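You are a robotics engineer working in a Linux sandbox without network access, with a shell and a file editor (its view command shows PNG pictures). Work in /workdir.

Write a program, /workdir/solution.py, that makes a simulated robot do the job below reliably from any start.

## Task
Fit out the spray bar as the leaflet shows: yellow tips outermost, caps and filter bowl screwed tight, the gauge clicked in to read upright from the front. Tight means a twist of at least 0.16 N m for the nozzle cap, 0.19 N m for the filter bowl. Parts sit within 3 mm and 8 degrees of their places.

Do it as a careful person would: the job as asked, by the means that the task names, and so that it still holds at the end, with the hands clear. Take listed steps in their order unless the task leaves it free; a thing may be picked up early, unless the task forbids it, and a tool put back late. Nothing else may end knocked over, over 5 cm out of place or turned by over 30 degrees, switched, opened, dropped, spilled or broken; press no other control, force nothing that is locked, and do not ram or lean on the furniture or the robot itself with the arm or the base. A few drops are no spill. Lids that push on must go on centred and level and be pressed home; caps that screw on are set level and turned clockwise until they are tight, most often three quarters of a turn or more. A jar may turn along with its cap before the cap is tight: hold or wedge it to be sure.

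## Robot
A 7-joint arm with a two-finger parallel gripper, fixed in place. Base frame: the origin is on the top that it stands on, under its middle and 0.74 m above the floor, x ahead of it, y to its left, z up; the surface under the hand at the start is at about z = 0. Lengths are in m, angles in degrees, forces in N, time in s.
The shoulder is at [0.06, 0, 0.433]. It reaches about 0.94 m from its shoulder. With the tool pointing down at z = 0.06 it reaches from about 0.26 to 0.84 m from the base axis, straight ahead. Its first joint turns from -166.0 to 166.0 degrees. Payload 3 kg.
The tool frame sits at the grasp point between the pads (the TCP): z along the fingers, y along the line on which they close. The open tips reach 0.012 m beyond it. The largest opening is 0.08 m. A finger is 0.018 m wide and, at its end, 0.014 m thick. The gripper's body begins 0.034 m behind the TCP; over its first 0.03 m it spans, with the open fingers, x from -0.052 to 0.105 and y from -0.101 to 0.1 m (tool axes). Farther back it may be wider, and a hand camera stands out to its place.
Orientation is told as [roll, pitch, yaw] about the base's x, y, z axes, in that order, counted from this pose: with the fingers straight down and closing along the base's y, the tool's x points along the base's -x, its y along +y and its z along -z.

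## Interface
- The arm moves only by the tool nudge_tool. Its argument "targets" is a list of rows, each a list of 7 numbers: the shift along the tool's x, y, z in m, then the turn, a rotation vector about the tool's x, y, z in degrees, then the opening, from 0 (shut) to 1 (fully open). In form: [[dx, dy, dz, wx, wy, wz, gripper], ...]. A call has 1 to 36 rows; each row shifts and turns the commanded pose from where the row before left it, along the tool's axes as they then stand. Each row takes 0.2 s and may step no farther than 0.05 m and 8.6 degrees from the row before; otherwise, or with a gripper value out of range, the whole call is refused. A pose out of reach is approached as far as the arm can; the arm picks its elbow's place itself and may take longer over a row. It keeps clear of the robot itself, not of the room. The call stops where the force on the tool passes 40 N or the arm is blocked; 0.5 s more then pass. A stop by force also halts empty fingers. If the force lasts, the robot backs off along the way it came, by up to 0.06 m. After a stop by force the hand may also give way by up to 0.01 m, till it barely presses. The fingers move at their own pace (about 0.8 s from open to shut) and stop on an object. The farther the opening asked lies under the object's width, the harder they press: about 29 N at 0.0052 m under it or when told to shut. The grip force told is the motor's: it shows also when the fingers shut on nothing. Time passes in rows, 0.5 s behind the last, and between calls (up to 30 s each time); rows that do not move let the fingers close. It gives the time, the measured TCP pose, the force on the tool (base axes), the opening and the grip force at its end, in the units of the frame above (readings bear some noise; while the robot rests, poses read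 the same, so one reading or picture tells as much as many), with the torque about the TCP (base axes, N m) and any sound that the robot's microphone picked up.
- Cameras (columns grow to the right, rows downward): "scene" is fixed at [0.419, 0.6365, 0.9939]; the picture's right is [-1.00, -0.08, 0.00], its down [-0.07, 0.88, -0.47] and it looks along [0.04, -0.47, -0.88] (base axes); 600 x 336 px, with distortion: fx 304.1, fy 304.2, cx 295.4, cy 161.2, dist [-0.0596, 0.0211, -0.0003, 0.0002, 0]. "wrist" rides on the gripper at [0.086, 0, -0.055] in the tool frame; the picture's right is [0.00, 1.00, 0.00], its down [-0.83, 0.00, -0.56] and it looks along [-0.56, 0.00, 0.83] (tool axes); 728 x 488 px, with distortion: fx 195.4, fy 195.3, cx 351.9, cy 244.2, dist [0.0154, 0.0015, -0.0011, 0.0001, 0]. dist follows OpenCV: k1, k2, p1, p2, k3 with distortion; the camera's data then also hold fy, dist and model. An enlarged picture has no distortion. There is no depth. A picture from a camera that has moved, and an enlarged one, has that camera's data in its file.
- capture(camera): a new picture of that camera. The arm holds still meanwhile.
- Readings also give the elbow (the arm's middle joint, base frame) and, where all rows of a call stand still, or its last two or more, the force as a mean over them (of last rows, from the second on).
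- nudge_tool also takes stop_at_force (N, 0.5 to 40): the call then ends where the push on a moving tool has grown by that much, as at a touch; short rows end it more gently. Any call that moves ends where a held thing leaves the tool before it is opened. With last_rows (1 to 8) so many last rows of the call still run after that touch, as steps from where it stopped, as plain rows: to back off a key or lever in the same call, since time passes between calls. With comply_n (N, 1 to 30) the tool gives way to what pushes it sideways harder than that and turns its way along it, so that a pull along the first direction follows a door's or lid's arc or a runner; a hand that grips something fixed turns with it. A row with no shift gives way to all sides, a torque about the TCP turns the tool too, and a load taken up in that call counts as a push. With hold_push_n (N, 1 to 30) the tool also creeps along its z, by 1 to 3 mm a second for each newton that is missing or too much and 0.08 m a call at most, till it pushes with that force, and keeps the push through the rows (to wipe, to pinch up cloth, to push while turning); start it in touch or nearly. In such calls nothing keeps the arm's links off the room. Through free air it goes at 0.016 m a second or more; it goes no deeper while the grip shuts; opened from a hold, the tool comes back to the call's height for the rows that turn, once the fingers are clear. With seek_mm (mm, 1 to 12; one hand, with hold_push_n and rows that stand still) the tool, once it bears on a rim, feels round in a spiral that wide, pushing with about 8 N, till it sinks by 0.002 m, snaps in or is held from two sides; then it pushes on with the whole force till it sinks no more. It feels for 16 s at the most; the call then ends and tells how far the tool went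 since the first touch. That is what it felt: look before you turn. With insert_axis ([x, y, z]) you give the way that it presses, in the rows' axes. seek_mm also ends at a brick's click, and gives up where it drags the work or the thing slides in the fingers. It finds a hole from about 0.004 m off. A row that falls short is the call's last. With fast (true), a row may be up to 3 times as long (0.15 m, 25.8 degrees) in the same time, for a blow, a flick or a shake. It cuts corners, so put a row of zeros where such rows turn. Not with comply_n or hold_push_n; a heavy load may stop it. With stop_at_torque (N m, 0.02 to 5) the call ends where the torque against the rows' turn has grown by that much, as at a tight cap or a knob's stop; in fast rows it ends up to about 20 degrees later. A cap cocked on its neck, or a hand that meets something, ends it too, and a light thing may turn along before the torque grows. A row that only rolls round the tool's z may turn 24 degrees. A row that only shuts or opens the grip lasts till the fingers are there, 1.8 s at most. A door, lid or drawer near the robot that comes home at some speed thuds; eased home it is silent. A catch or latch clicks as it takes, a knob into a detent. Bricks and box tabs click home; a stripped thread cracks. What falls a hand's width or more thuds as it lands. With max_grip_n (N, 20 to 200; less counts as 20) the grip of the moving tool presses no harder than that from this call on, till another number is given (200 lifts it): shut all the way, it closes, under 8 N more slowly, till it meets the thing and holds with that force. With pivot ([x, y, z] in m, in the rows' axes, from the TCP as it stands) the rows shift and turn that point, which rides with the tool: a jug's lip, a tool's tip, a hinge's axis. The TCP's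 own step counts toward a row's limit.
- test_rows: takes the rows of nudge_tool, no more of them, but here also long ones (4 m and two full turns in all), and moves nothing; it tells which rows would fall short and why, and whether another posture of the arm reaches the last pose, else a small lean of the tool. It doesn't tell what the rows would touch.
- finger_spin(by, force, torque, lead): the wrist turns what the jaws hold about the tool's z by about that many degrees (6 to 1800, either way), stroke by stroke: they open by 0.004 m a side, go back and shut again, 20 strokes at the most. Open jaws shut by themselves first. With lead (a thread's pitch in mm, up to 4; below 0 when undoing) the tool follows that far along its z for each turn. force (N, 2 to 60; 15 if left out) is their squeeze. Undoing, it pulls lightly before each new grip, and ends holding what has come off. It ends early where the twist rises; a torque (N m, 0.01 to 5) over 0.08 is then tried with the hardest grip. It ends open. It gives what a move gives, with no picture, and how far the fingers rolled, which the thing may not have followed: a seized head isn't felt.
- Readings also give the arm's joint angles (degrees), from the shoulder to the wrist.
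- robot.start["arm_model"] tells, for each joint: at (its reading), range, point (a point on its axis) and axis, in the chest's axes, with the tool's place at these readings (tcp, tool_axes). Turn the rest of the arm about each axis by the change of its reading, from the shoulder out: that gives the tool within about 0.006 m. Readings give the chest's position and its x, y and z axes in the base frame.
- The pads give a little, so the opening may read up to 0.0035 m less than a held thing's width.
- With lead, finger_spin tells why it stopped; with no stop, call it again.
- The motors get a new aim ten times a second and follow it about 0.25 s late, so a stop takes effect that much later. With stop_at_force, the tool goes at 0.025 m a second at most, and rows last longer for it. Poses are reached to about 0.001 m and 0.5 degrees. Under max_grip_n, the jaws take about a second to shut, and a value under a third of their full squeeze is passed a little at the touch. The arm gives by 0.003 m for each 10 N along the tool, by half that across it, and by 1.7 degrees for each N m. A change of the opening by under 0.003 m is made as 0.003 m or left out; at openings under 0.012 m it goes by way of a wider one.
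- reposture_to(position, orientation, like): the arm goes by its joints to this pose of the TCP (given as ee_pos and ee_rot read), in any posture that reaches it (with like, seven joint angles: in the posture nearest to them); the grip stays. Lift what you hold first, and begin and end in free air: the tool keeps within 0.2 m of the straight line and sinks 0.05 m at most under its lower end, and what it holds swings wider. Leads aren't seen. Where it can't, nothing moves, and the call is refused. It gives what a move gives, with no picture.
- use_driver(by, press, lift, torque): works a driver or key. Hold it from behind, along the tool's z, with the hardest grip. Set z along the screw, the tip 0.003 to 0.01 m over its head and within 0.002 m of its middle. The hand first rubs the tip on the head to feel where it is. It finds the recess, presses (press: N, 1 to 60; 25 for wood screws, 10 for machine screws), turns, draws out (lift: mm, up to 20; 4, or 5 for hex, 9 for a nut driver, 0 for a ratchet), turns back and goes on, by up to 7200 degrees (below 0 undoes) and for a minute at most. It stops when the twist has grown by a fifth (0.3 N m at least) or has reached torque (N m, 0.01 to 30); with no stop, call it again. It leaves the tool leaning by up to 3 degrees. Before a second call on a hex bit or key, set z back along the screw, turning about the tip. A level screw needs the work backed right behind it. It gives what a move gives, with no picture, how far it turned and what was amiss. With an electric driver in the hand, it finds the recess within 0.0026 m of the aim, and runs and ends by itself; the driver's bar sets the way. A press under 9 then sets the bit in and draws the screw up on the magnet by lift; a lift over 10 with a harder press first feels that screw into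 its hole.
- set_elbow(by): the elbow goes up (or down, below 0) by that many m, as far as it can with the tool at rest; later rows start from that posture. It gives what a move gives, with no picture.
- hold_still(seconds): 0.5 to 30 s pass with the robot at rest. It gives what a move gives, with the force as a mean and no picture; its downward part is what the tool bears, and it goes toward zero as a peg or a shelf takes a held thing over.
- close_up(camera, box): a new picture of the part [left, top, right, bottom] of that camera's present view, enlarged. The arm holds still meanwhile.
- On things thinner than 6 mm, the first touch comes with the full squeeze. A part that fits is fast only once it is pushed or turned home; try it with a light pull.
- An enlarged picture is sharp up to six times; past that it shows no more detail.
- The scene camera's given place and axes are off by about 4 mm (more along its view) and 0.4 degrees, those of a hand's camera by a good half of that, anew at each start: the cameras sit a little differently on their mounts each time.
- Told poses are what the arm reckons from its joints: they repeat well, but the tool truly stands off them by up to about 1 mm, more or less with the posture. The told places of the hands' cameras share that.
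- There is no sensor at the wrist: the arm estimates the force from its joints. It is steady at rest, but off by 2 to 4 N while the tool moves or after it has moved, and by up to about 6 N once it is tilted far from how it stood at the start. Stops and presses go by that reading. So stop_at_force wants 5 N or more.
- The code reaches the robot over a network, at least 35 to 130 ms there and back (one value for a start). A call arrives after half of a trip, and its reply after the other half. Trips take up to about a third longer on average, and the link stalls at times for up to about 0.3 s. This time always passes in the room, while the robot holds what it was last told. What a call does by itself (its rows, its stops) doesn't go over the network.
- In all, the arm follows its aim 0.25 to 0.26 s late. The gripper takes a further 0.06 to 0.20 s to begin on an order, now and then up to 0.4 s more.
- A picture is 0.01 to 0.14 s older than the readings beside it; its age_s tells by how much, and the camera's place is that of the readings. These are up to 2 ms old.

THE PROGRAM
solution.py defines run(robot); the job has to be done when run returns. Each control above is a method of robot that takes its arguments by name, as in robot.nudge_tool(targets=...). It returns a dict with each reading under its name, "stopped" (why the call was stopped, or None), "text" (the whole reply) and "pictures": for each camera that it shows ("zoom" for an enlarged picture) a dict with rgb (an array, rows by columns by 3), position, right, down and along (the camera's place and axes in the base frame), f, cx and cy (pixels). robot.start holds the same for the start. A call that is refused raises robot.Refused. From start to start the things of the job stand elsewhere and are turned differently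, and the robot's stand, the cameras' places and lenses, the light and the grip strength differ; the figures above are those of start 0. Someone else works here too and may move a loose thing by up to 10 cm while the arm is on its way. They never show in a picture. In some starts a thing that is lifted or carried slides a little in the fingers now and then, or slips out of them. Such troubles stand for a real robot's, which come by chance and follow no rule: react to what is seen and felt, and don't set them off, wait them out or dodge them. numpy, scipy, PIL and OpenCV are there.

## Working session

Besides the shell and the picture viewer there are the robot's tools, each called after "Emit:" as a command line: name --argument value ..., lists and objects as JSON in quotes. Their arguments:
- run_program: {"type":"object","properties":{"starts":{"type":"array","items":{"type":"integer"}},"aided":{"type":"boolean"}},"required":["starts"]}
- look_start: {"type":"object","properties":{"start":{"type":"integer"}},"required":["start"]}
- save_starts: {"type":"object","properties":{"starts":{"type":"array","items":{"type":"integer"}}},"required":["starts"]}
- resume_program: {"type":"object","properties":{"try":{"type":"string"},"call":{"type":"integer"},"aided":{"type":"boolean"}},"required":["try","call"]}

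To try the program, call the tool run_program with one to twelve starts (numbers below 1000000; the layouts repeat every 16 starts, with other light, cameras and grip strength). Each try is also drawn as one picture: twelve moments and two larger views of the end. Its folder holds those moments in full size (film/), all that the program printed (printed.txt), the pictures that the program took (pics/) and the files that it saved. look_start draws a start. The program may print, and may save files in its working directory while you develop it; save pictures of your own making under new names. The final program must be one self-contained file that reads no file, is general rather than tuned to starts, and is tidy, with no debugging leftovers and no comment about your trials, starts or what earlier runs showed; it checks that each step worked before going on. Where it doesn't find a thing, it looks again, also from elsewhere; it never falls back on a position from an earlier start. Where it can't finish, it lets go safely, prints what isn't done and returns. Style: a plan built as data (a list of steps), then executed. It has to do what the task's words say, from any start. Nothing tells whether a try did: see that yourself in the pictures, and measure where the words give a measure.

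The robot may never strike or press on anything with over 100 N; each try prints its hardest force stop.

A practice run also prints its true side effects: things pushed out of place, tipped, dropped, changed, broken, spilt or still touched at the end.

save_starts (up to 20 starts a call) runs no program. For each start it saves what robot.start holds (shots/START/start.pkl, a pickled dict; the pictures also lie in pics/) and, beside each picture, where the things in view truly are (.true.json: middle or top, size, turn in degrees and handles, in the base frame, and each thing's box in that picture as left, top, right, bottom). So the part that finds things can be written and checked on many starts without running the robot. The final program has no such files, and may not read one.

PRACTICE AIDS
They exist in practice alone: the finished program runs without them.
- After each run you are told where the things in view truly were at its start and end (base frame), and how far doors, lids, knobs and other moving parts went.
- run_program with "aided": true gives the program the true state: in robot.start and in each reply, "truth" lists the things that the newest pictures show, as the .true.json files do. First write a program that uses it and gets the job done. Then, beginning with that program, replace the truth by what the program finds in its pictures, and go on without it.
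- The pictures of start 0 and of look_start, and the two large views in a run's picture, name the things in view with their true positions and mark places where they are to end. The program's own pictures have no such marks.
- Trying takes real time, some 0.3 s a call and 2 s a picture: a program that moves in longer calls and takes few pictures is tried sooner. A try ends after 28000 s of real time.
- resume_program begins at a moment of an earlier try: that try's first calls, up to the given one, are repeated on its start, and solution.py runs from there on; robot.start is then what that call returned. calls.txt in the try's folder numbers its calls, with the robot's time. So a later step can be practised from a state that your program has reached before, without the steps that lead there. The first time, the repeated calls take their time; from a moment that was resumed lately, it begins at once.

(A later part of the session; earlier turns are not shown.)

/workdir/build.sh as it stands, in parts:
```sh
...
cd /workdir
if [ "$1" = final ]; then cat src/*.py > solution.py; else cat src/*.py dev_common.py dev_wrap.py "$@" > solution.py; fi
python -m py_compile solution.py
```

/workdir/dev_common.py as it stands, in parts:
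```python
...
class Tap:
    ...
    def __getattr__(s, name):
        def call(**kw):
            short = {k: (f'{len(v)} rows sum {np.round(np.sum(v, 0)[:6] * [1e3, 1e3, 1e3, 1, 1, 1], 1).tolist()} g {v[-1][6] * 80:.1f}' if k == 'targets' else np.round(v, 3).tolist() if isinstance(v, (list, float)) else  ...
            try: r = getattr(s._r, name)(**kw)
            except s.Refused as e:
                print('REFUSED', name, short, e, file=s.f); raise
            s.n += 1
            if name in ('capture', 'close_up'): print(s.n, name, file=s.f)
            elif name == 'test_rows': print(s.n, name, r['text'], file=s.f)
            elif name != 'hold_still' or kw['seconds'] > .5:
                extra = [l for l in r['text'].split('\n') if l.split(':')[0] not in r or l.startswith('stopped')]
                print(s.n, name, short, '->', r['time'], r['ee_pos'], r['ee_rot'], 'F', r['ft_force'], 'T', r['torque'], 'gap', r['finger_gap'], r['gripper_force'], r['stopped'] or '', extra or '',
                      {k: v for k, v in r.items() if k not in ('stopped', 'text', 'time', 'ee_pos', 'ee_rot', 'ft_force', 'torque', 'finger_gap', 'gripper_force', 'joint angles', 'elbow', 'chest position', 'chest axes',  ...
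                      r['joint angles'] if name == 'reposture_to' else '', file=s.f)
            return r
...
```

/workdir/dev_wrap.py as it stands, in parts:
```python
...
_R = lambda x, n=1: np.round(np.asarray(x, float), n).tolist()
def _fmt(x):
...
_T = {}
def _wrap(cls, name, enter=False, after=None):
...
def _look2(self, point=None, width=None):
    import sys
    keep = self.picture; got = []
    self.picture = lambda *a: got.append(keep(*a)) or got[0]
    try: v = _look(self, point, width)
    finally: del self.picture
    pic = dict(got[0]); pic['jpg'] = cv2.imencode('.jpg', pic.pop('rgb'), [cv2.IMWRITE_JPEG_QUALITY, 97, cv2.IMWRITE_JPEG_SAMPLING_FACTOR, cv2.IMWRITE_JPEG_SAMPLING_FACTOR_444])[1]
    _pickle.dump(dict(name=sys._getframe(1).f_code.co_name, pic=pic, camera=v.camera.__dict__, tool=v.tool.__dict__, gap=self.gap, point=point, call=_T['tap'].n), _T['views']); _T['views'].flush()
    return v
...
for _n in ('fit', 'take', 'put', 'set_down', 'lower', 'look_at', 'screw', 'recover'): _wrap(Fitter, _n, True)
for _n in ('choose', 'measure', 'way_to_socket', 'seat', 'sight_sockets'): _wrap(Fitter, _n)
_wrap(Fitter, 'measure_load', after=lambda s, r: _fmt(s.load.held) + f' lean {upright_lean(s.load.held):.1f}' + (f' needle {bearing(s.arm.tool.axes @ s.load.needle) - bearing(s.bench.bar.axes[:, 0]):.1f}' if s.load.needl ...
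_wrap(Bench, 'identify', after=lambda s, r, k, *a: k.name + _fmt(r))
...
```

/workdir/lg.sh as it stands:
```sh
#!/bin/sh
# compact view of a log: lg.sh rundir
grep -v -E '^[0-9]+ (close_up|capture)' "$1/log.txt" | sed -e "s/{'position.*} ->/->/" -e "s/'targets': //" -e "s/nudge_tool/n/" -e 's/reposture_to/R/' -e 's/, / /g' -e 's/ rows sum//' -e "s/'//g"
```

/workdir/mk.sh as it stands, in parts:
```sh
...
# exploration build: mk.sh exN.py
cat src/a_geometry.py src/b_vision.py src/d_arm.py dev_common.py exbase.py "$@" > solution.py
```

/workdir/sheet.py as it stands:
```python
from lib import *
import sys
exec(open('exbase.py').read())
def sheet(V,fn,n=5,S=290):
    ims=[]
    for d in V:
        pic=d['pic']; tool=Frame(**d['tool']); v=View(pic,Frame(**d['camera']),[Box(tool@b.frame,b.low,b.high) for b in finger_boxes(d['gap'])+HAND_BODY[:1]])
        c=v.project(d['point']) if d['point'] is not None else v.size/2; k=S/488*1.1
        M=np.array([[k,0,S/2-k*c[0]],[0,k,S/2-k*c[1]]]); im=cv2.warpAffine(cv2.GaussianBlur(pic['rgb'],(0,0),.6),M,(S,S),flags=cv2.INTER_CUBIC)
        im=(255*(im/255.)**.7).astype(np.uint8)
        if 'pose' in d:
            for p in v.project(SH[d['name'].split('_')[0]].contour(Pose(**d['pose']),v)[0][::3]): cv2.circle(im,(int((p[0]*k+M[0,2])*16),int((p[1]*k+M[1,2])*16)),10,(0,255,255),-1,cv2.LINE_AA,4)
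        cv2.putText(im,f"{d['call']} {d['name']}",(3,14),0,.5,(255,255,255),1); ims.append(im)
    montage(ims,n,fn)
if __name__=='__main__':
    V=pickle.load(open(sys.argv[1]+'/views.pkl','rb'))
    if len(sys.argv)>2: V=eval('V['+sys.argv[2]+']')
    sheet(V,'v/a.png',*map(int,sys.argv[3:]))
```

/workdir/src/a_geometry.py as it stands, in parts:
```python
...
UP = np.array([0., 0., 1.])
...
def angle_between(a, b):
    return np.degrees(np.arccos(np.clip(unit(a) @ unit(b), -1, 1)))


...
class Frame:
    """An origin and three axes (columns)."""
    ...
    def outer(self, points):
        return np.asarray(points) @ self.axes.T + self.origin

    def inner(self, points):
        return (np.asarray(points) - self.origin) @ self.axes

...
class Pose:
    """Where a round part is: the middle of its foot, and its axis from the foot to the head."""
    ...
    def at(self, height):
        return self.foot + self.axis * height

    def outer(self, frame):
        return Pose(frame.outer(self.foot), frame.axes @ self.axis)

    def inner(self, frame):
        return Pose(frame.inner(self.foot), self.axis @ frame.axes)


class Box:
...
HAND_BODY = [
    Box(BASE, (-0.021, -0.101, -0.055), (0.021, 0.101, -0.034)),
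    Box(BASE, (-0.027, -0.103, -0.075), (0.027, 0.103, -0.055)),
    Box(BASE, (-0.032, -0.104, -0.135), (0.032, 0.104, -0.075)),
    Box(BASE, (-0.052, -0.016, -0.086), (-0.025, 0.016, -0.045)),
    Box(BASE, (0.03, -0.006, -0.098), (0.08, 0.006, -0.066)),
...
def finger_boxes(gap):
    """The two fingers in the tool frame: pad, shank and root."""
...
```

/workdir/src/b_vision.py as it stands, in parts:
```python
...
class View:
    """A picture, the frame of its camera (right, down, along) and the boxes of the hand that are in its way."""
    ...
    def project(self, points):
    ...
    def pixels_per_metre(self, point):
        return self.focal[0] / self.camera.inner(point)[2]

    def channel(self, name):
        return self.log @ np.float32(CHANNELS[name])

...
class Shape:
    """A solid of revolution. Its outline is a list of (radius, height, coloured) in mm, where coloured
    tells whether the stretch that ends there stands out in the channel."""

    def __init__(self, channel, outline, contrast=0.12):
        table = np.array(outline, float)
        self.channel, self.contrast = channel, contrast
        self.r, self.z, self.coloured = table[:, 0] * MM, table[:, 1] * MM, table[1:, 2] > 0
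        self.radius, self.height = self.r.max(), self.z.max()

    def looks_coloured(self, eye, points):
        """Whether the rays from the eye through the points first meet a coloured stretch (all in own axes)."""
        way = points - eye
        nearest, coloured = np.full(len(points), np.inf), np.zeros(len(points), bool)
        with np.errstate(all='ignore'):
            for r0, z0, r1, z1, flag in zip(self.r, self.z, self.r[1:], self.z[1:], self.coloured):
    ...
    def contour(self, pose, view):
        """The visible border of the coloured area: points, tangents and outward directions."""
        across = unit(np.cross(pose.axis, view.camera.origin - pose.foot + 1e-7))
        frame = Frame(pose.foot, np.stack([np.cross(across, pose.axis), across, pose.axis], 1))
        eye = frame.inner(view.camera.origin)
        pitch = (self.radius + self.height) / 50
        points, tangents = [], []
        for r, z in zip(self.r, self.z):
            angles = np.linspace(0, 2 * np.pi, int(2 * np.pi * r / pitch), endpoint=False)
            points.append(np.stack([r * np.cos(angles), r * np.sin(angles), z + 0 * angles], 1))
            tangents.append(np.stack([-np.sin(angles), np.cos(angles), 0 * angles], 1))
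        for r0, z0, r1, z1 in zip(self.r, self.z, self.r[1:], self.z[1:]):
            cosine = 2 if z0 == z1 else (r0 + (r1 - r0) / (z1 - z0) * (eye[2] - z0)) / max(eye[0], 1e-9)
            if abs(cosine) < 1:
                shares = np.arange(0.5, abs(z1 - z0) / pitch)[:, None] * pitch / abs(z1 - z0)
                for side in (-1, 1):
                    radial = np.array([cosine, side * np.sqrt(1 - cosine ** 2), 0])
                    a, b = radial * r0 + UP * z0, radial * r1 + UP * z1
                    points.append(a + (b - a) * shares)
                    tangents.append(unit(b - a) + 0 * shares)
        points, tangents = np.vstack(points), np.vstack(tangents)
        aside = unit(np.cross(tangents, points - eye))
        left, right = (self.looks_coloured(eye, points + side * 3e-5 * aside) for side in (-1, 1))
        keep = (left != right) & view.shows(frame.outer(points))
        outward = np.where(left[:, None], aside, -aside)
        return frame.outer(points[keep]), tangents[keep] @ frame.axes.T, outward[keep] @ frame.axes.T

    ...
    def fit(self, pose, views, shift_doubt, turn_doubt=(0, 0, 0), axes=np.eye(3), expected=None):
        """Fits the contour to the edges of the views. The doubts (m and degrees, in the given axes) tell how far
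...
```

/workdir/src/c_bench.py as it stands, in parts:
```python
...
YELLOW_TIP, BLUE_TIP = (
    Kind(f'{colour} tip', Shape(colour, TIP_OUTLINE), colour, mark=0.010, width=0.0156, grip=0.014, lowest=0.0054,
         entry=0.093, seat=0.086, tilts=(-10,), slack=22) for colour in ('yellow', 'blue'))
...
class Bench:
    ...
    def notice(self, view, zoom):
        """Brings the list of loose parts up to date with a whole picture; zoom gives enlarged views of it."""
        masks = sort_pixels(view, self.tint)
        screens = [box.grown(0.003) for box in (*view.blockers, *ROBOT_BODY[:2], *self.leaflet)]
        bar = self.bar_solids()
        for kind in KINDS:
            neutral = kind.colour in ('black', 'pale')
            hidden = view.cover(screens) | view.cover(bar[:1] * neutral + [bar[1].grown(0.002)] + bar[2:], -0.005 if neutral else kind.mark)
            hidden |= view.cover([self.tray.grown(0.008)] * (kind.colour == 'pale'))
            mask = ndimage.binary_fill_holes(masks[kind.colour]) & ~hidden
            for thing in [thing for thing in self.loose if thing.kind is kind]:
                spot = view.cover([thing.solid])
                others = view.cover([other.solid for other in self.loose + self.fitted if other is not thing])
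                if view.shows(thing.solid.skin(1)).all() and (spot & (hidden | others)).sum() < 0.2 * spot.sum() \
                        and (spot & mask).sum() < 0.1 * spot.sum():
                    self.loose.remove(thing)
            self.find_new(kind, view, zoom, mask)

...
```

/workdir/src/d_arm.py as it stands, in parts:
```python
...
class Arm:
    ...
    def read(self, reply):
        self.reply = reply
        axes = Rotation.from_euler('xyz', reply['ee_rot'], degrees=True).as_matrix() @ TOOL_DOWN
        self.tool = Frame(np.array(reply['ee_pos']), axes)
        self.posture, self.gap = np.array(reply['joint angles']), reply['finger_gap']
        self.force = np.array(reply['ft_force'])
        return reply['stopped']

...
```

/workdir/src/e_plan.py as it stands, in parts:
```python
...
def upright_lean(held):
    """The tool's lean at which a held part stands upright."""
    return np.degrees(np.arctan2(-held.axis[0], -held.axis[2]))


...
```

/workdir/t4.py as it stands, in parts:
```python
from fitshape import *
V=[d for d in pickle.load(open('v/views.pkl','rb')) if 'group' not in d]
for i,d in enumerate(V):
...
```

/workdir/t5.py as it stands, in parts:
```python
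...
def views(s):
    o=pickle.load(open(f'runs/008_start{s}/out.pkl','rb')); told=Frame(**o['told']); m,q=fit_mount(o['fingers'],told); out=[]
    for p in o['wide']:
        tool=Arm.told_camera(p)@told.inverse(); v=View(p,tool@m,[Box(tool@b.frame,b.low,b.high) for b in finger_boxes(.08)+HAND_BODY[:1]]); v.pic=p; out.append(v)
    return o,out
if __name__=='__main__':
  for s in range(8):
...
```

```bash
cd /workdir && cat tools.py lib.py && cat > vw.py <<'EOF'
"""viewer: vw.py rundir call [call ...] -> v/a.png ; list: vw.py rundir"""
import sys, pickle, numpy as np, cv2
from lib import *
def load(run):
    out=[]
    with open(run+'/views.pkl','rb') as f:
        while True:
            try: out.append(pickle.load(f))
            except EOFError: break
    return out
def mkview(d):
    pic=dict(d['pic']); pic['rgb']=cv2.imdecode(pic.pop('jpg'),cv2.IMREAD_COLOR)
    tool=Frame(**d['tool'])
    v=View(pic,Frame(**d['camera']),[Box(tool@b.frame,b.low,b.high) for b in finger_boxes(d['gap'])+HAND_BODY[:1]]); v.tool=tool; v.rgb=pic['rgb']; v.call=d['call']; v.name=d['name']; v.gap=d['gap']
    return v
def views_of(run):
    return {d['call']:d for d in load(run) if 'pic' in d}
def draw(v,pairs,img=None,scale=1):
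    img=v.rgb.copy() if img is None else img
    for shape,pose,col in pairs:
        p=shape.contour(pose,v)[0]
        for x,y in v.project(p): cv2.circle(img,(int(round(x*16)),int(round(y*16))),14,col,-1,cv2.LINE_AA,4)
    return img
def sheet(imgs,cols=3,size=(546,366),out='v/a.png'):
    imgs=[cv2.resize(i,size,interpolation=cv2.INTER_AREA) for i in imgs]
    cols=min(cols,len(imgs))
    while len(imgs)%cols: imgs.append(np.zeros_like(imgs[0]))
    cv2.imwrite(out,np.vstack([np.hstack(imgs[k:k+cols]) for k in range(0,len(imgs),cols)])[...,::-1])
if __name__=='__main__':
    D=load(sys.argv[1]); args=[a for a in sys.argv[2:] if not a.startswith('-')]
    if not args:
        print(' '.join(f"{d['call']}:{d['name'][:9]}" for d in D if 'pic' in d and d['name']!='find_new')); sys.exit()
    imgs=[]
    for c in map(int,args):
        d=min((d for d in D if 'pic' in d),key=lambda d:abs(d['call']-c)); v=mkview(d)
        fits=[f for f in D if f.get('fit')==d['call']]
        img=v.rgb.copy()
        if '-g' in sys.argv: img=(255*(img/255.)**.55).astype(np.uint8)
        if fits and '-n' not in sys.argv:
            f=max(fits,key=lambda f:f['q']); img=draw(v,[(Shape(*f['shape']),Pose(**f['pose']),(255,0,255))],img)
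        cv2.putText(img,f"{d['call']} {d['name']}"+(f" q{max(f['q'] for f in fits):.2f}" if fits else ''),(5,22),0,.75,(255,255,255),2)
        imgs.append(img)
    sheet(imgs,*((2,(728,488)) if len(imgs)<=4 and '-s' not in sys.argv else (3,(485,325))))
EOF
python vw.py runs/012_start0
```

```text
import numpy as np, cv2, json, pickle
def load(png):
    c=json.load(open(png[:-4]+'.json')); c={k:(np.array(v) if isinstance(v,list) else v) for k,v in c.items()}
    c['rgb']=cv2.imread(png)[:,:,::-1].copy(); return c
def proj(c,P):
    P=np.asarray(P,float); d=P-c['position']
    x=d@c['right']/(d@c['along']); y=d@c['down']/(d@c['along'])
    if 'dist' in c:
        k1,k2,p1,p2,k3=c['dist']; r2=x*x+y*y; g=1+k1*r2+k2*r2*r2+k3*r2**3
        x,y=x*g+2*p1*x*y+p2*(r2+2*x*x), y*g+p1*(r2+2*y*y)+2*p2*x*y
    return np.stack([c['cx']+c['f']*x,c['cy']+c.get('fy',c['f'])*y],-1)
def ray(c,uv):
    uv=np.asarray(uv,float).reshape(-1,1,2)
    K=np.array([[c['f'],0,c['cx']],[0,c.get('fy',c['f']),c['cy']],[0,0,1]])
    n=cv2.undistortPoints(uv,K,np.array(c.get('dist',[0,0,0,0,0]),float)).reshape(-1,2)
    return n[:,:1]*c['right']+n[:,1:]*c['down']+c['along']
def onz(c,uv,z):
    d=ray(c,uv); return c['position']+d*((z-c['position'][2])/d[:,2:3])
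def ortho(c,x0,x1,y0,y1,z,res):
    xs=np.arange(x1,x0,-res); ys=np.arange(y1,y0,-res)
    Y,X=np.meshgrid(ys,xs); P=np.stack([X,Y,np.full_like(X,z)],-1)
    uv=proj(c,P).astype(np.float32); uv[(P-c['position'])@c['along']<0.02]=-1
    return cv2.remap(c['rgb'],uv[...,0],uv[...,1],cv2.INTER_CUBIC)
def save(fn,rgb): cv2.imwrite(fn,np.ascontiguousarray(rgb[:,:,::-1]))
def montage(ims,n,fn):
    h=max(i.shape[0] for i in ims); w=max(i.shape[1] for i in ims)
    rows=(len(ims)+n-1)//n; o=np.zeros((rows*h,n*w,3),np.uint8)
    for k,i in enumerate(ims): o[k//n*h:k//n*h+i.shape[0],k%n*w:k%n*w+i.shape[1]]=i
    save(fn,o)
import glob
for _f in sorted(glob.glob('/workdir/src/*.py')): exec(compile(open(_f).read(), _f, 'exec'))
from tools import save, montage
import pickle, json, time
6:survey 11:survey 16:survey 20:look_at 56:sight_soc 58:sight_soc 62:look_at 98:sight_soc 100:sight_soc 102:sight_soc 104:sight_soc 106:sight_soc 108:sight_soc 112:look_at 118:sight_soc 122:take 138:measure 143:measure 148:measure_l 152:measure_l 154:measure 161:measure 166:take 194:measure 199:measure 204:measure_l 208:measure_l 210:measure 217:measure 222:take 236:measure 241:measure 248:look_at 254:take 258:measure 263:measure 268:measure_l 272:measure_l 274:measure 281:measure 285:look_at 311:take 319:measure 324:measure 330:measure_l 334:measure_l 336:measure 341:measure_l 343:measure 347:measure_l 349:measure 354:measure_l 356:measure 363:measure 367:look_at 406:take 440:measure 445:measure 451:measure_l 455:measure_l 462:lower 475:take 485:measure 490:measure 495:measure_l 499:measure_l 501:measure 504:measure_l 506:measure 510:measure_l 512:measure 519:measure 523:look_at
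```

```bash
cd /workdir && python vw.py runs/012_start0 208 210 217 263 268 272 274 281 330 -g
```

```text
(no output)
```

View /workdir/v/a.png

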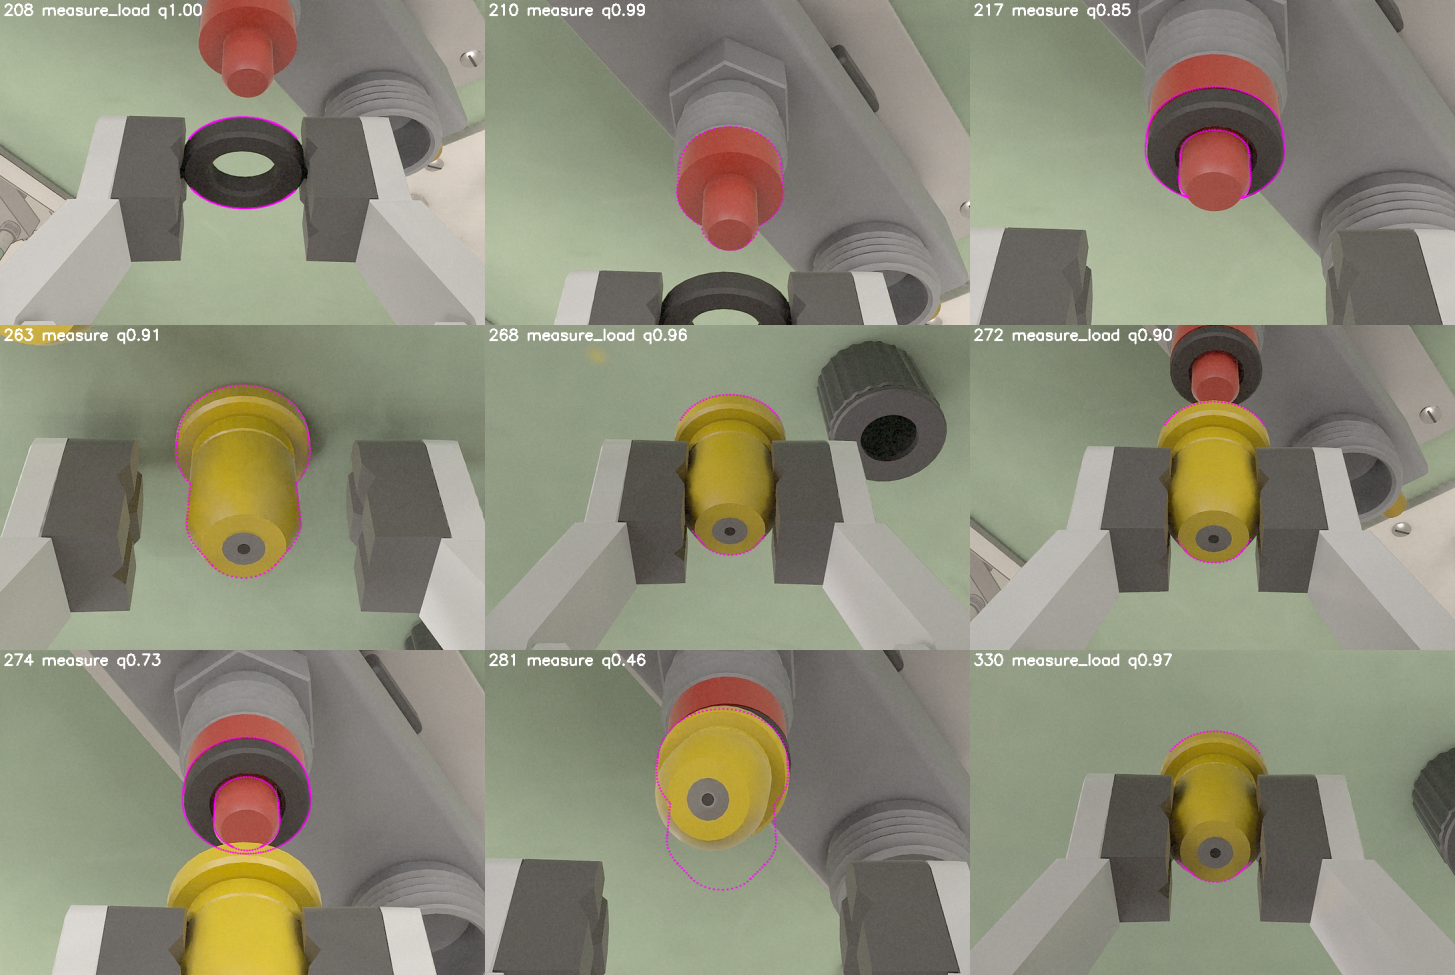

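```bash
cd /workdir
python - <<'EOF'
import json,glob
f=sorted(glob.glob('/workdir/shots/1/pics/*.true.json'))
print(f)
d=json.load(open(f[-1]))
print(type(d), d.keys() if isinstance(d,dict) else '')
L=d if isinstance(d,list) else d.get('things',d)
for t in (L if isinstance(L,list) else list(L.items()))[:16]: print(t)
EOF
```

```text
['/workdir/shots/1/pics/000_scene.true.json', '/workdir/shots/1/pics/000_wrist.true.json']
<class 'dict'> dict_keys(['time_s', 'things'])
{'name': 'nozzle strainer', 'centre': [0.747, -0.488, 0.022], 'size': [0.021, 0.021, 0.043], 'yaw': -161.0, 'tilt': 0, 'foot_top_z': [0.0, 0.043], 'box': [224, 285, 237, 301]}
{'name': 'nozzle seal', 'centre': [0.787, -0.284, 0.017], 'size': [0.021, 0.021, 0.004], 'yaw': 180.0, 'tilt': 0, 'foot_top_z': [0.015, 0.019], 'box': [310, 299, 319, 304]}
{'name': 'yellow spray tip', 'centre': [0.146, -0.166, 0.011], 'size': [0.021, 0.021, 0.022], 'yaw': -109.0, 'tilt': 0, 'foot_top_z': [0.0, 0.022]}
{'name': 'nozzle strainer', 'centre': [0.733, -0.197, 0.022], 'size': [0.021, 0.021, 0.043], 'yaw': -104.0, 'tilt': 0, 'foot_top_z': [0.0, 0.043], 'box': [342, 281, 350, 296]}
{'name': 'nozzle seal', 'centre': [0.742, -0.284, 0.017], 'size': [0.021, 0.021, 0.004], 'yaw': 180.0, 'tilt': 0, 'foot_top_z': [0.015, 0.019], 'box': [308, 287, 316, 293]}
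{'name': 'blue spray tip', 'centre': [-0.067, -0.384, 0.011], 'size': [0.021, 0.021, 0.022], 'yaw': -167.0, 'tilt': 0, 'foot_top_z': [0.0, 0.022]}
{'name': 'nozzle strainer', 'centre': [0.565, -0.183, 0.022], 'size': [0.021, 0.021, 0.043], 'yaw': -172.0, 'tilt': 0, 'foot_top_z': [0.0, 0.043], 'box': [346, 223, 357, 238]}
{'name': 'nozzle seal', 'centre': [0.697, -0.284, 0.017], 'size': [0.021, 0.021, 0.004], 'yaw': 180.0, 'tilt': 0, 'foot_top_z': [0.015, 0.019], 'box': [305, 273, 315, 281]}
{'name': 'blue spray tip', 'centre': [0.123, -0.223, 0.011], 'size': [0.021, 0.021, 0.022], 'yaw': -152.0, 'tilt': 0, 'foot_top_z': [0.0, 0.022]}
{'name': 'nozzle strainer', 'centre': [0.321, -0.205, 0.022], 'size': [0.021, 0.021, 0.043], 'yaw': 72.0, 'tilt': 0, 'foot_top_z': [0.0, 0.043], 'box': [325, 52, 342, 76]}
{'name': 'nozzle seal', 'centre': [0.652, -0.284, 0.017], 'size': [0.021, 0.021, 0.004], 'yaw': 180.0, 'tilt': 0, 'foot_top_z': [0.015, 0.019], 'box': [303, 258, 312, 266]}
{'name': 'yellow spray tip', 'centre': [0.093, -0.4, 0.011], 'size': [0.021, 0.021, 0.022], 'yaw': 179.0, 'tilt': 0, 'foot_top_z': [0.0, 0.022]}
{'name': 'filter element', 'centre': [0.602, -0.348, 0.028], 'size': [0.026, 0.026, 0.056], 'yaw': -172.0, 'tilt': 0, 'foot_top_z': [0.0, 0.056], 'box': [261, 235, 283, 261]}
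{'name': 'nozzle cap', 'centre': [0.178, -0.47, 0.014], 'size': [0.034, 0.034, 0.028], 'yaw': -168.0, 'tilt': 0, 'foot_top_z': [0.0, 0.028]}
{'name': 'nozzle cap', 'centre': [-0.008, -0.317, 0.014], 'size': [0.034, 0.034, 0.028], 'yaw': 74.0, 'tilt': 0, 'foot_top_z': [0.0, 0.028]}
{'name': 'nozzle cap', 'centre': [0.105, -0.325, 0.014], 'size': [0.034, 0.034, 0.028], 'yaw': -168.0, 'tilt': 0, 'foot_top_z': [0.0, 0.028]}
```

```bash
cd /workdir && python - <<'EOF'
import re
s=open('dev_common.py').read()
s=s.replace("if name in ('capture', 'close_up'): print(s.n, name, file=s.f)","if name in ('capture', 'close_up'): print(s.n, name, file=s.f); s.truth = r.get('truth') or []")
open('dev_common.py','w').write(s)
s=open('dev_wrap.py').read()
s=s.replace("point=point, call=_T['tap'].n)","point=point, call=_T['tap'].n, truth=_T['tap'].truth)")
s=s.replace("_T = {}\n","""_T = {}
def _true(c):
    L = _T['tap'].truth
    L = L.get('things', []) if isinstance(L, dict) else L
    L = [t for t in L if 'centre' in t]
    if not L: return ''
    t = min(L, key=lambda t: np.linalg.norm(t['centre'] - c))
    return f" TRUE {t['name'].split()[-1]} d{_R((t['centre'] - c) * 1e3)} tilt {t.get('tilt')} yaw {t.get('yaw')}" if np.linalg.norm(t['centre'] - c) < .03 else ' TRUE none'
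""")
s=s.replace("('choose', 'measure', 'way_to_socket'","('choose', 'way_to_socket'")
s=s.replace("_wrap(Fitter, 'measure_load', after=lambda s, r: _fmt(s.load.held) + f' lean {upright_lean(s.load.held):.1f}'","_wrap(Fitter, 'measure', after=lambda s, r, sh, p, *a: _fmt(sh) + _fmt(p) + '->' + _fmt(r[:2]) + _true(r[0].at(sh.height / 2)))\n_wrap(Fitter, 'measure_load', after=lambda s, r: _fmt(s.load.held) + f' lean {upright_lean(s.load.held):.1f} tilt {angle_between(s.load.held.outer(s.arm.tool).axis, UP):.1f}' + _true(s.load.held.outer(s.arm.tool).at(s.load.kind.shape.height / 2))")
open('dev_wrap.py','w').write(s)
EOF
cat fitshape.py | head -70; ./lg.sh runs/012_start0 | grep -B2 -A0 '# seat' | cut -c1-200 | head -12
```

```text
from sheet import *
from scipy.spatial import cKDTree
def mkview(d,corr=np.zeros(3)):
    tool=Frame(**d['tool']); cam=Frame(**d['camera'])
    v=View(d['pic'],cam,[Box(tool@b.frame,b.low,b.high) for b in finger_boxes(d['gap'])+HAND_BODY[:1]]); v.tool=tool; v.cam0=cam; return v
def setcorr(v,c): v.camera=Frame(v.cam0.origin+v.tool.axes@np.array([c[0],0,c[1]])*MM, turn(v.tool.axes[:,1]*c[2])@v.cam0.axes)
def joint(groups,make,p0,prior,show=None,corr0=(0,0,0),corrd=(1e-3,1e-3,1e-3),iters=(8,5,4,3,3,2.5),tilt=False):
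    """groups: list of (views, pose)"""
    n=len(p0); x=np.r_[p0,corr0,np.zeros(5*len(groups))]; x0=x.copy(); sd=np.r_[prior,corrd,np.tile([5,5,5]+[5 if tilt else 1e-3]*2,len(groups))]
    def state(x):
        sh=make(*x[:n]); out=[]
        for g,(vs,po) in enumerate(groups):
            q=x[n+3+5*g:n+8+5*g]; a=unit(np.cross(po.axis,[.3,.5,.1])); b=np.cross(po.axis,a)
            p=Pose(po.foot+q[:3]*MM,turn(a*q[3]+b*q[4])@po.axis)
            for v in vs: setcorr(v,x[n:n+3]); out.append((v,p))
        return sh,out
    for reach in iters:
        sh,vp=state(x); E=[]
        for v,p in vp:
            P,T,O=sh.contour(p,v); e,nn,st=find_edges(v,v.channel(sh.channel),P,T,O,reach); err=((e-v.project(P))*nn).sum(1)
            E.append((e,nn,np.sqrt(np.clip(st/sh.contrast-.5,0,1)/(1+(3*err/reach)**2)*50/len(P)),err,st))
        def res(x):
            sh,vp=state(x); r=[]
            for (v,p),(e,nn,w,_,_) in zip(vp,E):
                P,T,O=sh.contour(p,v); px=v.project(P); N=unit(v.project(P+1e-5*T)-px)[:,::-1]*(1,-1); N*=np.sign(((v.project(P+1e-5*O)-px)*N).sum(1))[:,None]
                i=cKDTree(np.c_[px,N*8]).query(np.c_[e,nn*8])[1]; r.append(np.clip(((e-px[i])*N[i]).sum(1),-12,12)*w)
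            return np.r_[np.concatenate(r),(x-x0)/sd]
        r=res(x); h=np.minimum(sd,.1)
        J=np.stack([(res(x+np.eye(len(x))[k]*h[k])-res(x-np.eye(len(x))[k]*h[k]))/2/h[k] if sd[k]>2e-3 else np.r_[np.zeros(len(r)-len(x)),np.eye(len(x))[k]/sd[k]] for k in range(len(x))],1)
        x=x-np.linalg.lstsq(J,r,rcond=None)[0]
    sh,vp=state(x)
    print(np.round(x[:n],2).tolist(),'corr',np.round(x[n:n+3],2),'q',[round(float(np.mean((abs(e[3])<1.8)&(e[4]>sh.contrast))),2) for e in E],'med strength',np.round(np.median(np.concatenate([e[4] for e in E])),2))
    k=0
    for vs,po in groups: p=vp[k][1]; k+=len(vs); print('   foot',np.round(p.foot*1e3,2),np.round(p.axis,3) if tilt else '')
    return sh,vp
def overlay(d,v,sh,p,S=480):
    c=v.project(p.at(sh.height/2)); k=S/(max(sh.height,2*sh.radius)*1.35*v.pixels_per_metre(p.at(sh.height/2)))
    M=np.array([[k,0,S/2-k*c[0]],[0,k,S/2-k*c[1]]]); im=cv2.warpAffine(d['pic']['rgb'],M,(S,S),flags=cv2.INTER_CUBIC); im=(255*(im/255.)**.7).astype(np.uint8)
    for q in v.project(sh.contour(p,v)[0][::2]): cv2.circle(im,(int((q[0]*k+M[0,2])*16),int((q[1]*k+M[1,2])*16)),12,(0,255,255),-1,cv2.LINE_AA,4)
    return im
if __name__=='__main__':
    V=pickle.load(open('v/views.pkl','rb')); ims=[]
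    def G(g): return [d for d in V if d.get('group')==g]
    def run(g,foot,make,p0,prior,**kw):
        ds=G(g); sh,vp=joint([([mkview(d) for d in ds],Pose(np.array(foot)*MM,UP))],make,p0,prior,**kw); ims.append(overlay(ds[1],vp[1][0],sh,vp[1][1])); 
    kw=dict(corrd=(1,1,.15))
    run(0,(378.3,166.3,1),lambda a,b,c,d,e,f,g,h,i,j:Shape('red',[(0,0,0),(a,0,1),(b,1.5,1),(b,c,1),(b,d,0),(b,e,1),(j,e,1),(j,f,1),(g,f,1),(g,i,1),(h,43,1),(0,43,1)]),(5.5,6.5,6,20,24,33,5.2,4.2,41.5,10.5),[1]*10,**kw)
    run(1,(548,387.3,1),lambda a,b,c,d,e,f,g,h:Shape('green',[(0,0,0),(a,0,1),(b,g,1),(b,c,1),(h,c,1),(h,d,0),(b,d,1),(b,e,1),(f,56,1),(0,56,1)]),(12,13,12,42,54.5,12,1.5,12.8),[1]*8,**kw)
    run(2,(591.5,190,16),lambda a,b,c:Shape('dark',[(0,0,0),(a,0,1),(b,c,1),(b,4-c,1),(a,4,1),(0,4,1)]),(10,10.5,.6),[1,1,.3],**kw)
    run(3,(196.3,-266.5,1),lambda a,b,c,d,e,f,g,h:Shape('blue',[(0,0,0),(a,0,1),(a,b,1),(c,d,1),(e,d,1),(f,g,1),(h,22,1),(0,22,1)]),(10.5,3,9.7,4,8,7.8,17.5,5),[1]*8,**kw)
    run(10,(140,-313,1),lambda a,b,c,d,e:Shape('dark',[(0,0,0),(a,0,1),(b,2,1),(b,c,1),(d,c+.5,1),(d,27,1),(e,28,1),(0,28,1)]),(16,16.8,24.5,16.3,15.5),[1]*5,**kw)
    ds=G(11); bowl=lambda a,b,c,d,e,f,g,h:Shape('pale',[(0,0,0),(a,0,1),(a,b,1),(c,b,1),(d,e,1),(f,g,1),(h,61,1),(0,61,1)],.06)
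    ax=unit(np.array([.3,1,0.]))
    best=max(((bowl(23.3,19,21,20,53,16,59,8).search(Pose(np.array([.347,.087,.023])-level(h)*.03,level(h)),mkview(ds[0]),.006)[1],h) for h in range(0,360,6))); print(best)
    ax=unit(level(best[1])-UP*.05); sh,vp=joint([([mkview(d) for d in ds],Pose(np.array([.347,.087,.024])-ax*.0305,ax))],bowl,(23.3,19,21,20,53,16,59,8),[2]*8,tilt=True,iters=(12,9,6,5,4,3,3)); ims.append(overlay(ds[0],vp[0][0],sh,vp[0][1]))
    montage(ims,3,'v/a.png')
155 n {2 [1.6 0.5 11.0 -0.0 -0.1 -0.0] g 0.0} -> 138.2 [0.47 0.0447 0.1159] [0.4 0.8 10.0] F [-1.1 3.8 1.2] T [-0.32 -0.19 0.11] gap 0.0195 29.3    
156 n {11 [-0.3 -0.2 31.0 0.0 0.0 0.0] g 0.0 stop_at_force: 7.0} -> 141.3 [0.4696 0.0447 0.0871] [0.4 0.7 10.0] F [-0.5 3.7 1.1] T [-0.44 -0.07 -0.03] gap 0.0195 29.5 stopped in row 11: the force on t
  # seat (F[469.4 45.0 87.5] h10.0 P[468.9 44.9 51.0]) -> True 
--
211 n {2 [1.3 0.6 11.6 0.3 -0.0 -0.0] g 19.5} -> 198.7 [0.4699 0.0443 0.1062] [-0.8 0.2 10.0] F [0.4 2.5 1.7] T [-0.23 0.12 0.08] gap 0.0205 6.4    
212 n {5 [0.0 0.2 12.5 0.0 0.0 0.0] g 19.5 stop_at_force: 7.0} -> 200.6 [0.4694 0.0444 0.0949] [-0.8 0.2 10.0] F [-0.7 1.2 3.4] T [-0.09 -0.09 0.03] gap 0.0205 6.1 stopped in row 5: the force on the t
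  # seat (F[469.2 44.9 91.0] h10.0 P[469.2 44.9 82.4]) -> True 
--
275 n {2 [3.3 0.7 9.6 0.3 -5.1 0.0] g 0.0} -> 283.6 [0.4678 0.0444 0.1185] [-0.5 3.0 9.7] F [-0.9 1.9 1.8] T [-0.2 -0.09 0.12] gap 0.0148 28.8    
276 n {5 [-0.7 0.1 14.0 0.0 0.0 0.0] g 0.0 stop_at_force: 7.0} -> 285.1 [0.4671 0.0445 0.1104] [-0.5 3.0 9.8] F [-0.8 2.8 1.3] T [-0.32 -0.11 0.1] gap 0.0148 29.3 stopped in row 5: the force on the to
  # seat (F[467.4 44.7 107.5] h10.0 P[468.4 45.0 87.4]) -> True 
--
```

```bash
cd /workdir && python - <<'EOF'
from vw import *
V=views_of('runs/012_start0')
ims=[]
for c in (263,268,324,330):
    v=mkview(V[c]); img=(255*(v.rgb/255.)**.7).astype(np.uint8)
    fits=[f for f in load('runs/012_start0') if f.get('fit')==c]
    p=Pose(**fits[-1]['pose'])
    m=v.project(p.at(.011)).astype(int)
    sc=v.pixels_per_metre(p.at(.011)); h=int(sc*.018)
    big=cv2.resize(img,None,fx=3,fy=3,interpolation=cv2.INTER_CUBIC)
    for x,y in v.project(YELLOW_TIP.shape.contour(p,v)[0]): cv2.circle(big,(int(x*3+1),int(y*3+1)),1,(255,0,255),-1)
    ims.append(cv2.getRectSubPix(big,(6*h,6*h),(float(m[0]*3),float(m[1]*3))))
sheet(ims,2,(700,700))
EOF
```

```text
(no output)
```

View /workdir/v/a.png

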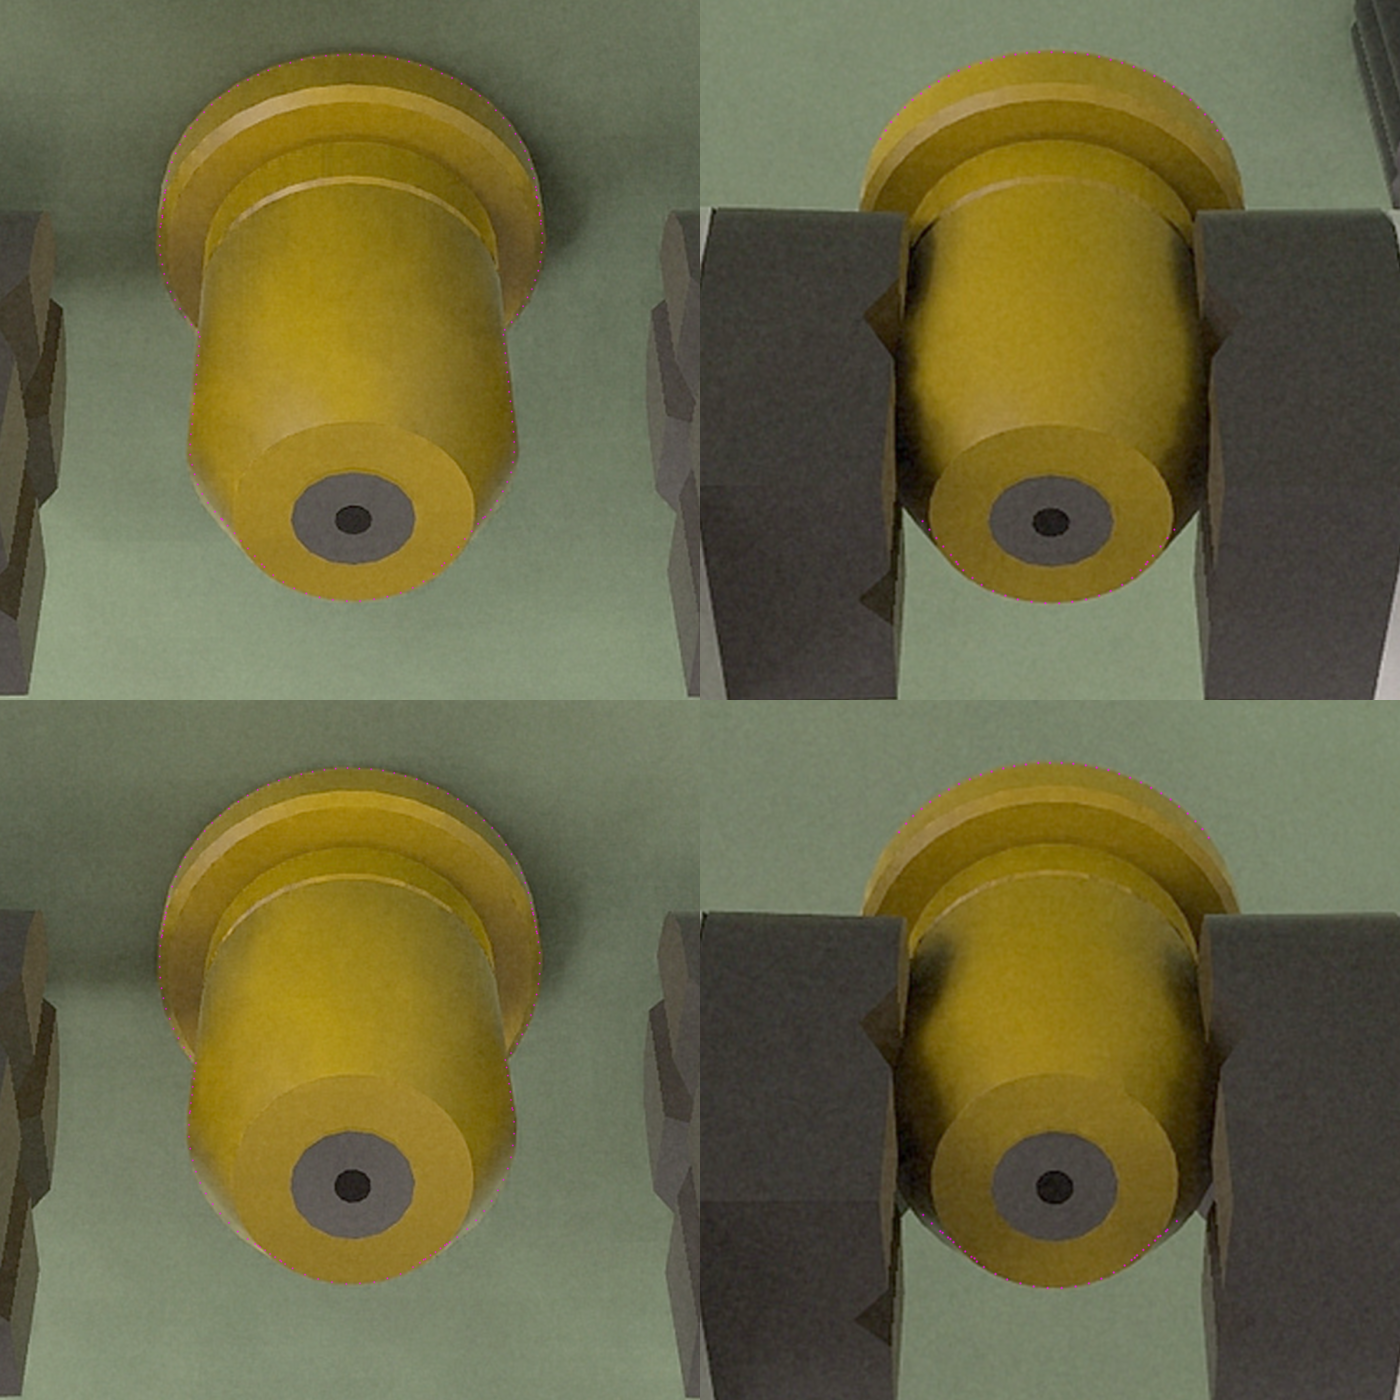

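```bash
cd /workdir && python - <<'EOF'
s=open('src/b_vision.py').read()
s=s.replace("""    tells whether the stretch that ends there stands out in the channel.\"\"\"

    def __init__(self, channel, outline, contrast=0.12):
        table = np.array(outline, float)
        self.channel, self.contrast = channel, contrast
""","""    tells whether the stretch that ends there stands out in the channel. Where the flanks mirror
    their surroundings, the rims alone make the contour.\"\"\"

    def __init__(self, channel, outline, contrast=0.12, flanks=True):
        table = np.array(outline, float)
        self.channel, self.contrast, self.flanks = channel, contrast, flanks
""")
s=s.replace("if abs(cosine) < 1:","if self.flanks and abs(cosine) < 1:")
open('src/b_vision.py','w').write(s)
EOF
cat > t7.py <<'EOF'
from vw import *
R='runs/012_start0'; V=views_of(R); D=load(R)
def tip(rt=4.9,rd=2.5,rf=10.5,flanks=False,zd=22): return Shape('yellow',[(0,0,0),(rf,0,1),(rf,3.1,1),(9.7,4,1),(7.8,4,1),(7.8,17.6,1),(rt,22,1),(rd,22,1),(rd,zd,0),(0,zd,0)] if zd!=22 else [(0,0,0),(rf,0,1),(rf,3.1,1),(9.7,4,1),(7.8,4,1),(7.8,17.6,1),(rt,22,1),(rd,22,1),(0,22,0)],flanks=flanks)
for sh in (tip(),tip(5.0),tip(5.0,2.55),tip(5,2.5,zd=22.2)):
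  print()
  for c0,cs in ((263,(263,268,272)),(324,(324,330,334)),(445,(445,451,455)),(490,(490,495,499))):
    v=mkview(V[c0]); p=Pose(**[f for f in D if f.get('fit')==c0][-1]['pose']); p,q=sh.fit(p,[v],(.003,.003,.003)); held=p.inner(v.tool)
    out=f'{np.round(held.foot*1e3,1)} {upright_lean(held):.1f} q{q:.2f} |'
    for c in cs:
        v=mkview(V[c]); p,q=sh.fit(held.outer(v.tool),[v],(.004,.001,.004),(.4,10,.4),v.tool.axes); h=p.inner(v.tool); out+=f' {np.round(h.foot[[0,2]]*1e3,1)} {upright_lean(h):.1f} q{q:.2f}'
    print(out)
EOF
python t7.py
```

```text
[-1.3 -0.3 18. ] -10.2 q0.80 | [-0.7 17.4] -11.7 q0.78 [ 0.4 16.3] -13.7 q0.97 [ 0.  16.5] -13.7 q0.92
[-3.3 -0.1 17.6] -19.9 q0.76 | [-2.9 17.3] -20.4 q0.77 [-2.6 17.1] -23.3 q0.91 [-2.5 17.2] -22.9 q0.83
[-13.4  -0.8   3.1] -98.1 q0.69 | [-13.1   3. ] -97.4 q0.68 [-11.5   2.9] -92.5 q0.21 [-12.8   2.8] -92.8 q0.89
[12.6 -1.4 18. ] 64.2 q0.81 | [12.5 18. ] 64.1 q0.82 [12.7 18.2] 64.5 q0.91 [15.  14.8] 69.5 q0.18

[-1.4 -0.3 18.1] -10.2 q0.78 | [-0.6 17.2] -12.1 q0.77 [ 0.1 16.6] -13.2 q0.96 [-0.2 16.8] -13.3 q0.92
[-3.3 -0.1 17.7] -19.9 q0.77 | [-2.7 17.1] -21.0 q0.76 [-2.9 17.4] -23.0 q0.92 [-2.8 17.6] -22.5 q0.84
[-13.4  -0.8   3.1] -98.1 q0.70 | [-12.9   2.9] -97.1 q0.70 [-11.8   3. ] -92.9 q0.18 [-13.1   2.9] -93.1 q0.89
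[12.4 -1.4 18.1] 64.2 q0.86 | [12.3 18.2] 64.2 q0.85 [12.5 18.3] 64.6 q0.93 [15.5 14.1] 69.1 q0.20

[-1.4 -0.3 18.1] -10.2 q0.80 | [-0.6 17.2] -12.3 q0.87 [-0.1 16.9] -12.8 q0.99 [-0.2 16.8] -13.5 q0.91
[-3.4 -0.1 17.8] -19.9 q0.76 | [-2.7 17.1] -21.0 q0.77 [-3.3 17.8] -22.5 q0.93 [-3.  17.8] -22.2 q0.83
[-13.5  -0.8   3.1] -98.1 q0.70 | [-12.8   2.9] -96.6 q0.70 [-13.6   3.1] -93.8 q0.52 [-13.2   2.9] -93.1 q0.98
[12.4 -1.4 18.1] 64.2 q0.86 | [12.3 18.2] 64.2 q0.85 [12.5 18.3] 64.6 q0.93 [15.5 14.1] 69.1 q0.20

[-1.5 -0.3 18.2] -10.2 q0.78 | [-0.7 17.3] -12.5 q0.74 [ 0.  16.7] -13.3 q0.95 [-0.2 16.8] -13.6 q0.91
[-3.4 -0.2 17.8] -19.9 q0.76 | [-2.8 17.2] -21.1 q0.76 [-3.  17.5] -23.1 q0.94 [-2.7 17.5] -22.5 q0.86
[-13.9  -0.8   3.3] -98.1 q0.67 | [-12.7   2.9] -95.6 q0.72 [-13.    2.8] -92.7 q0.73 [-13.    2.9] -92.6 q0.94
[12.2 -1.4 18.2] 64.2 q0.81 | [12.2 18.2] 64.3 q0.79 [12.6 18.3] 64.6 q0.92 [15.4 14.2] 68.9 q0.17
```

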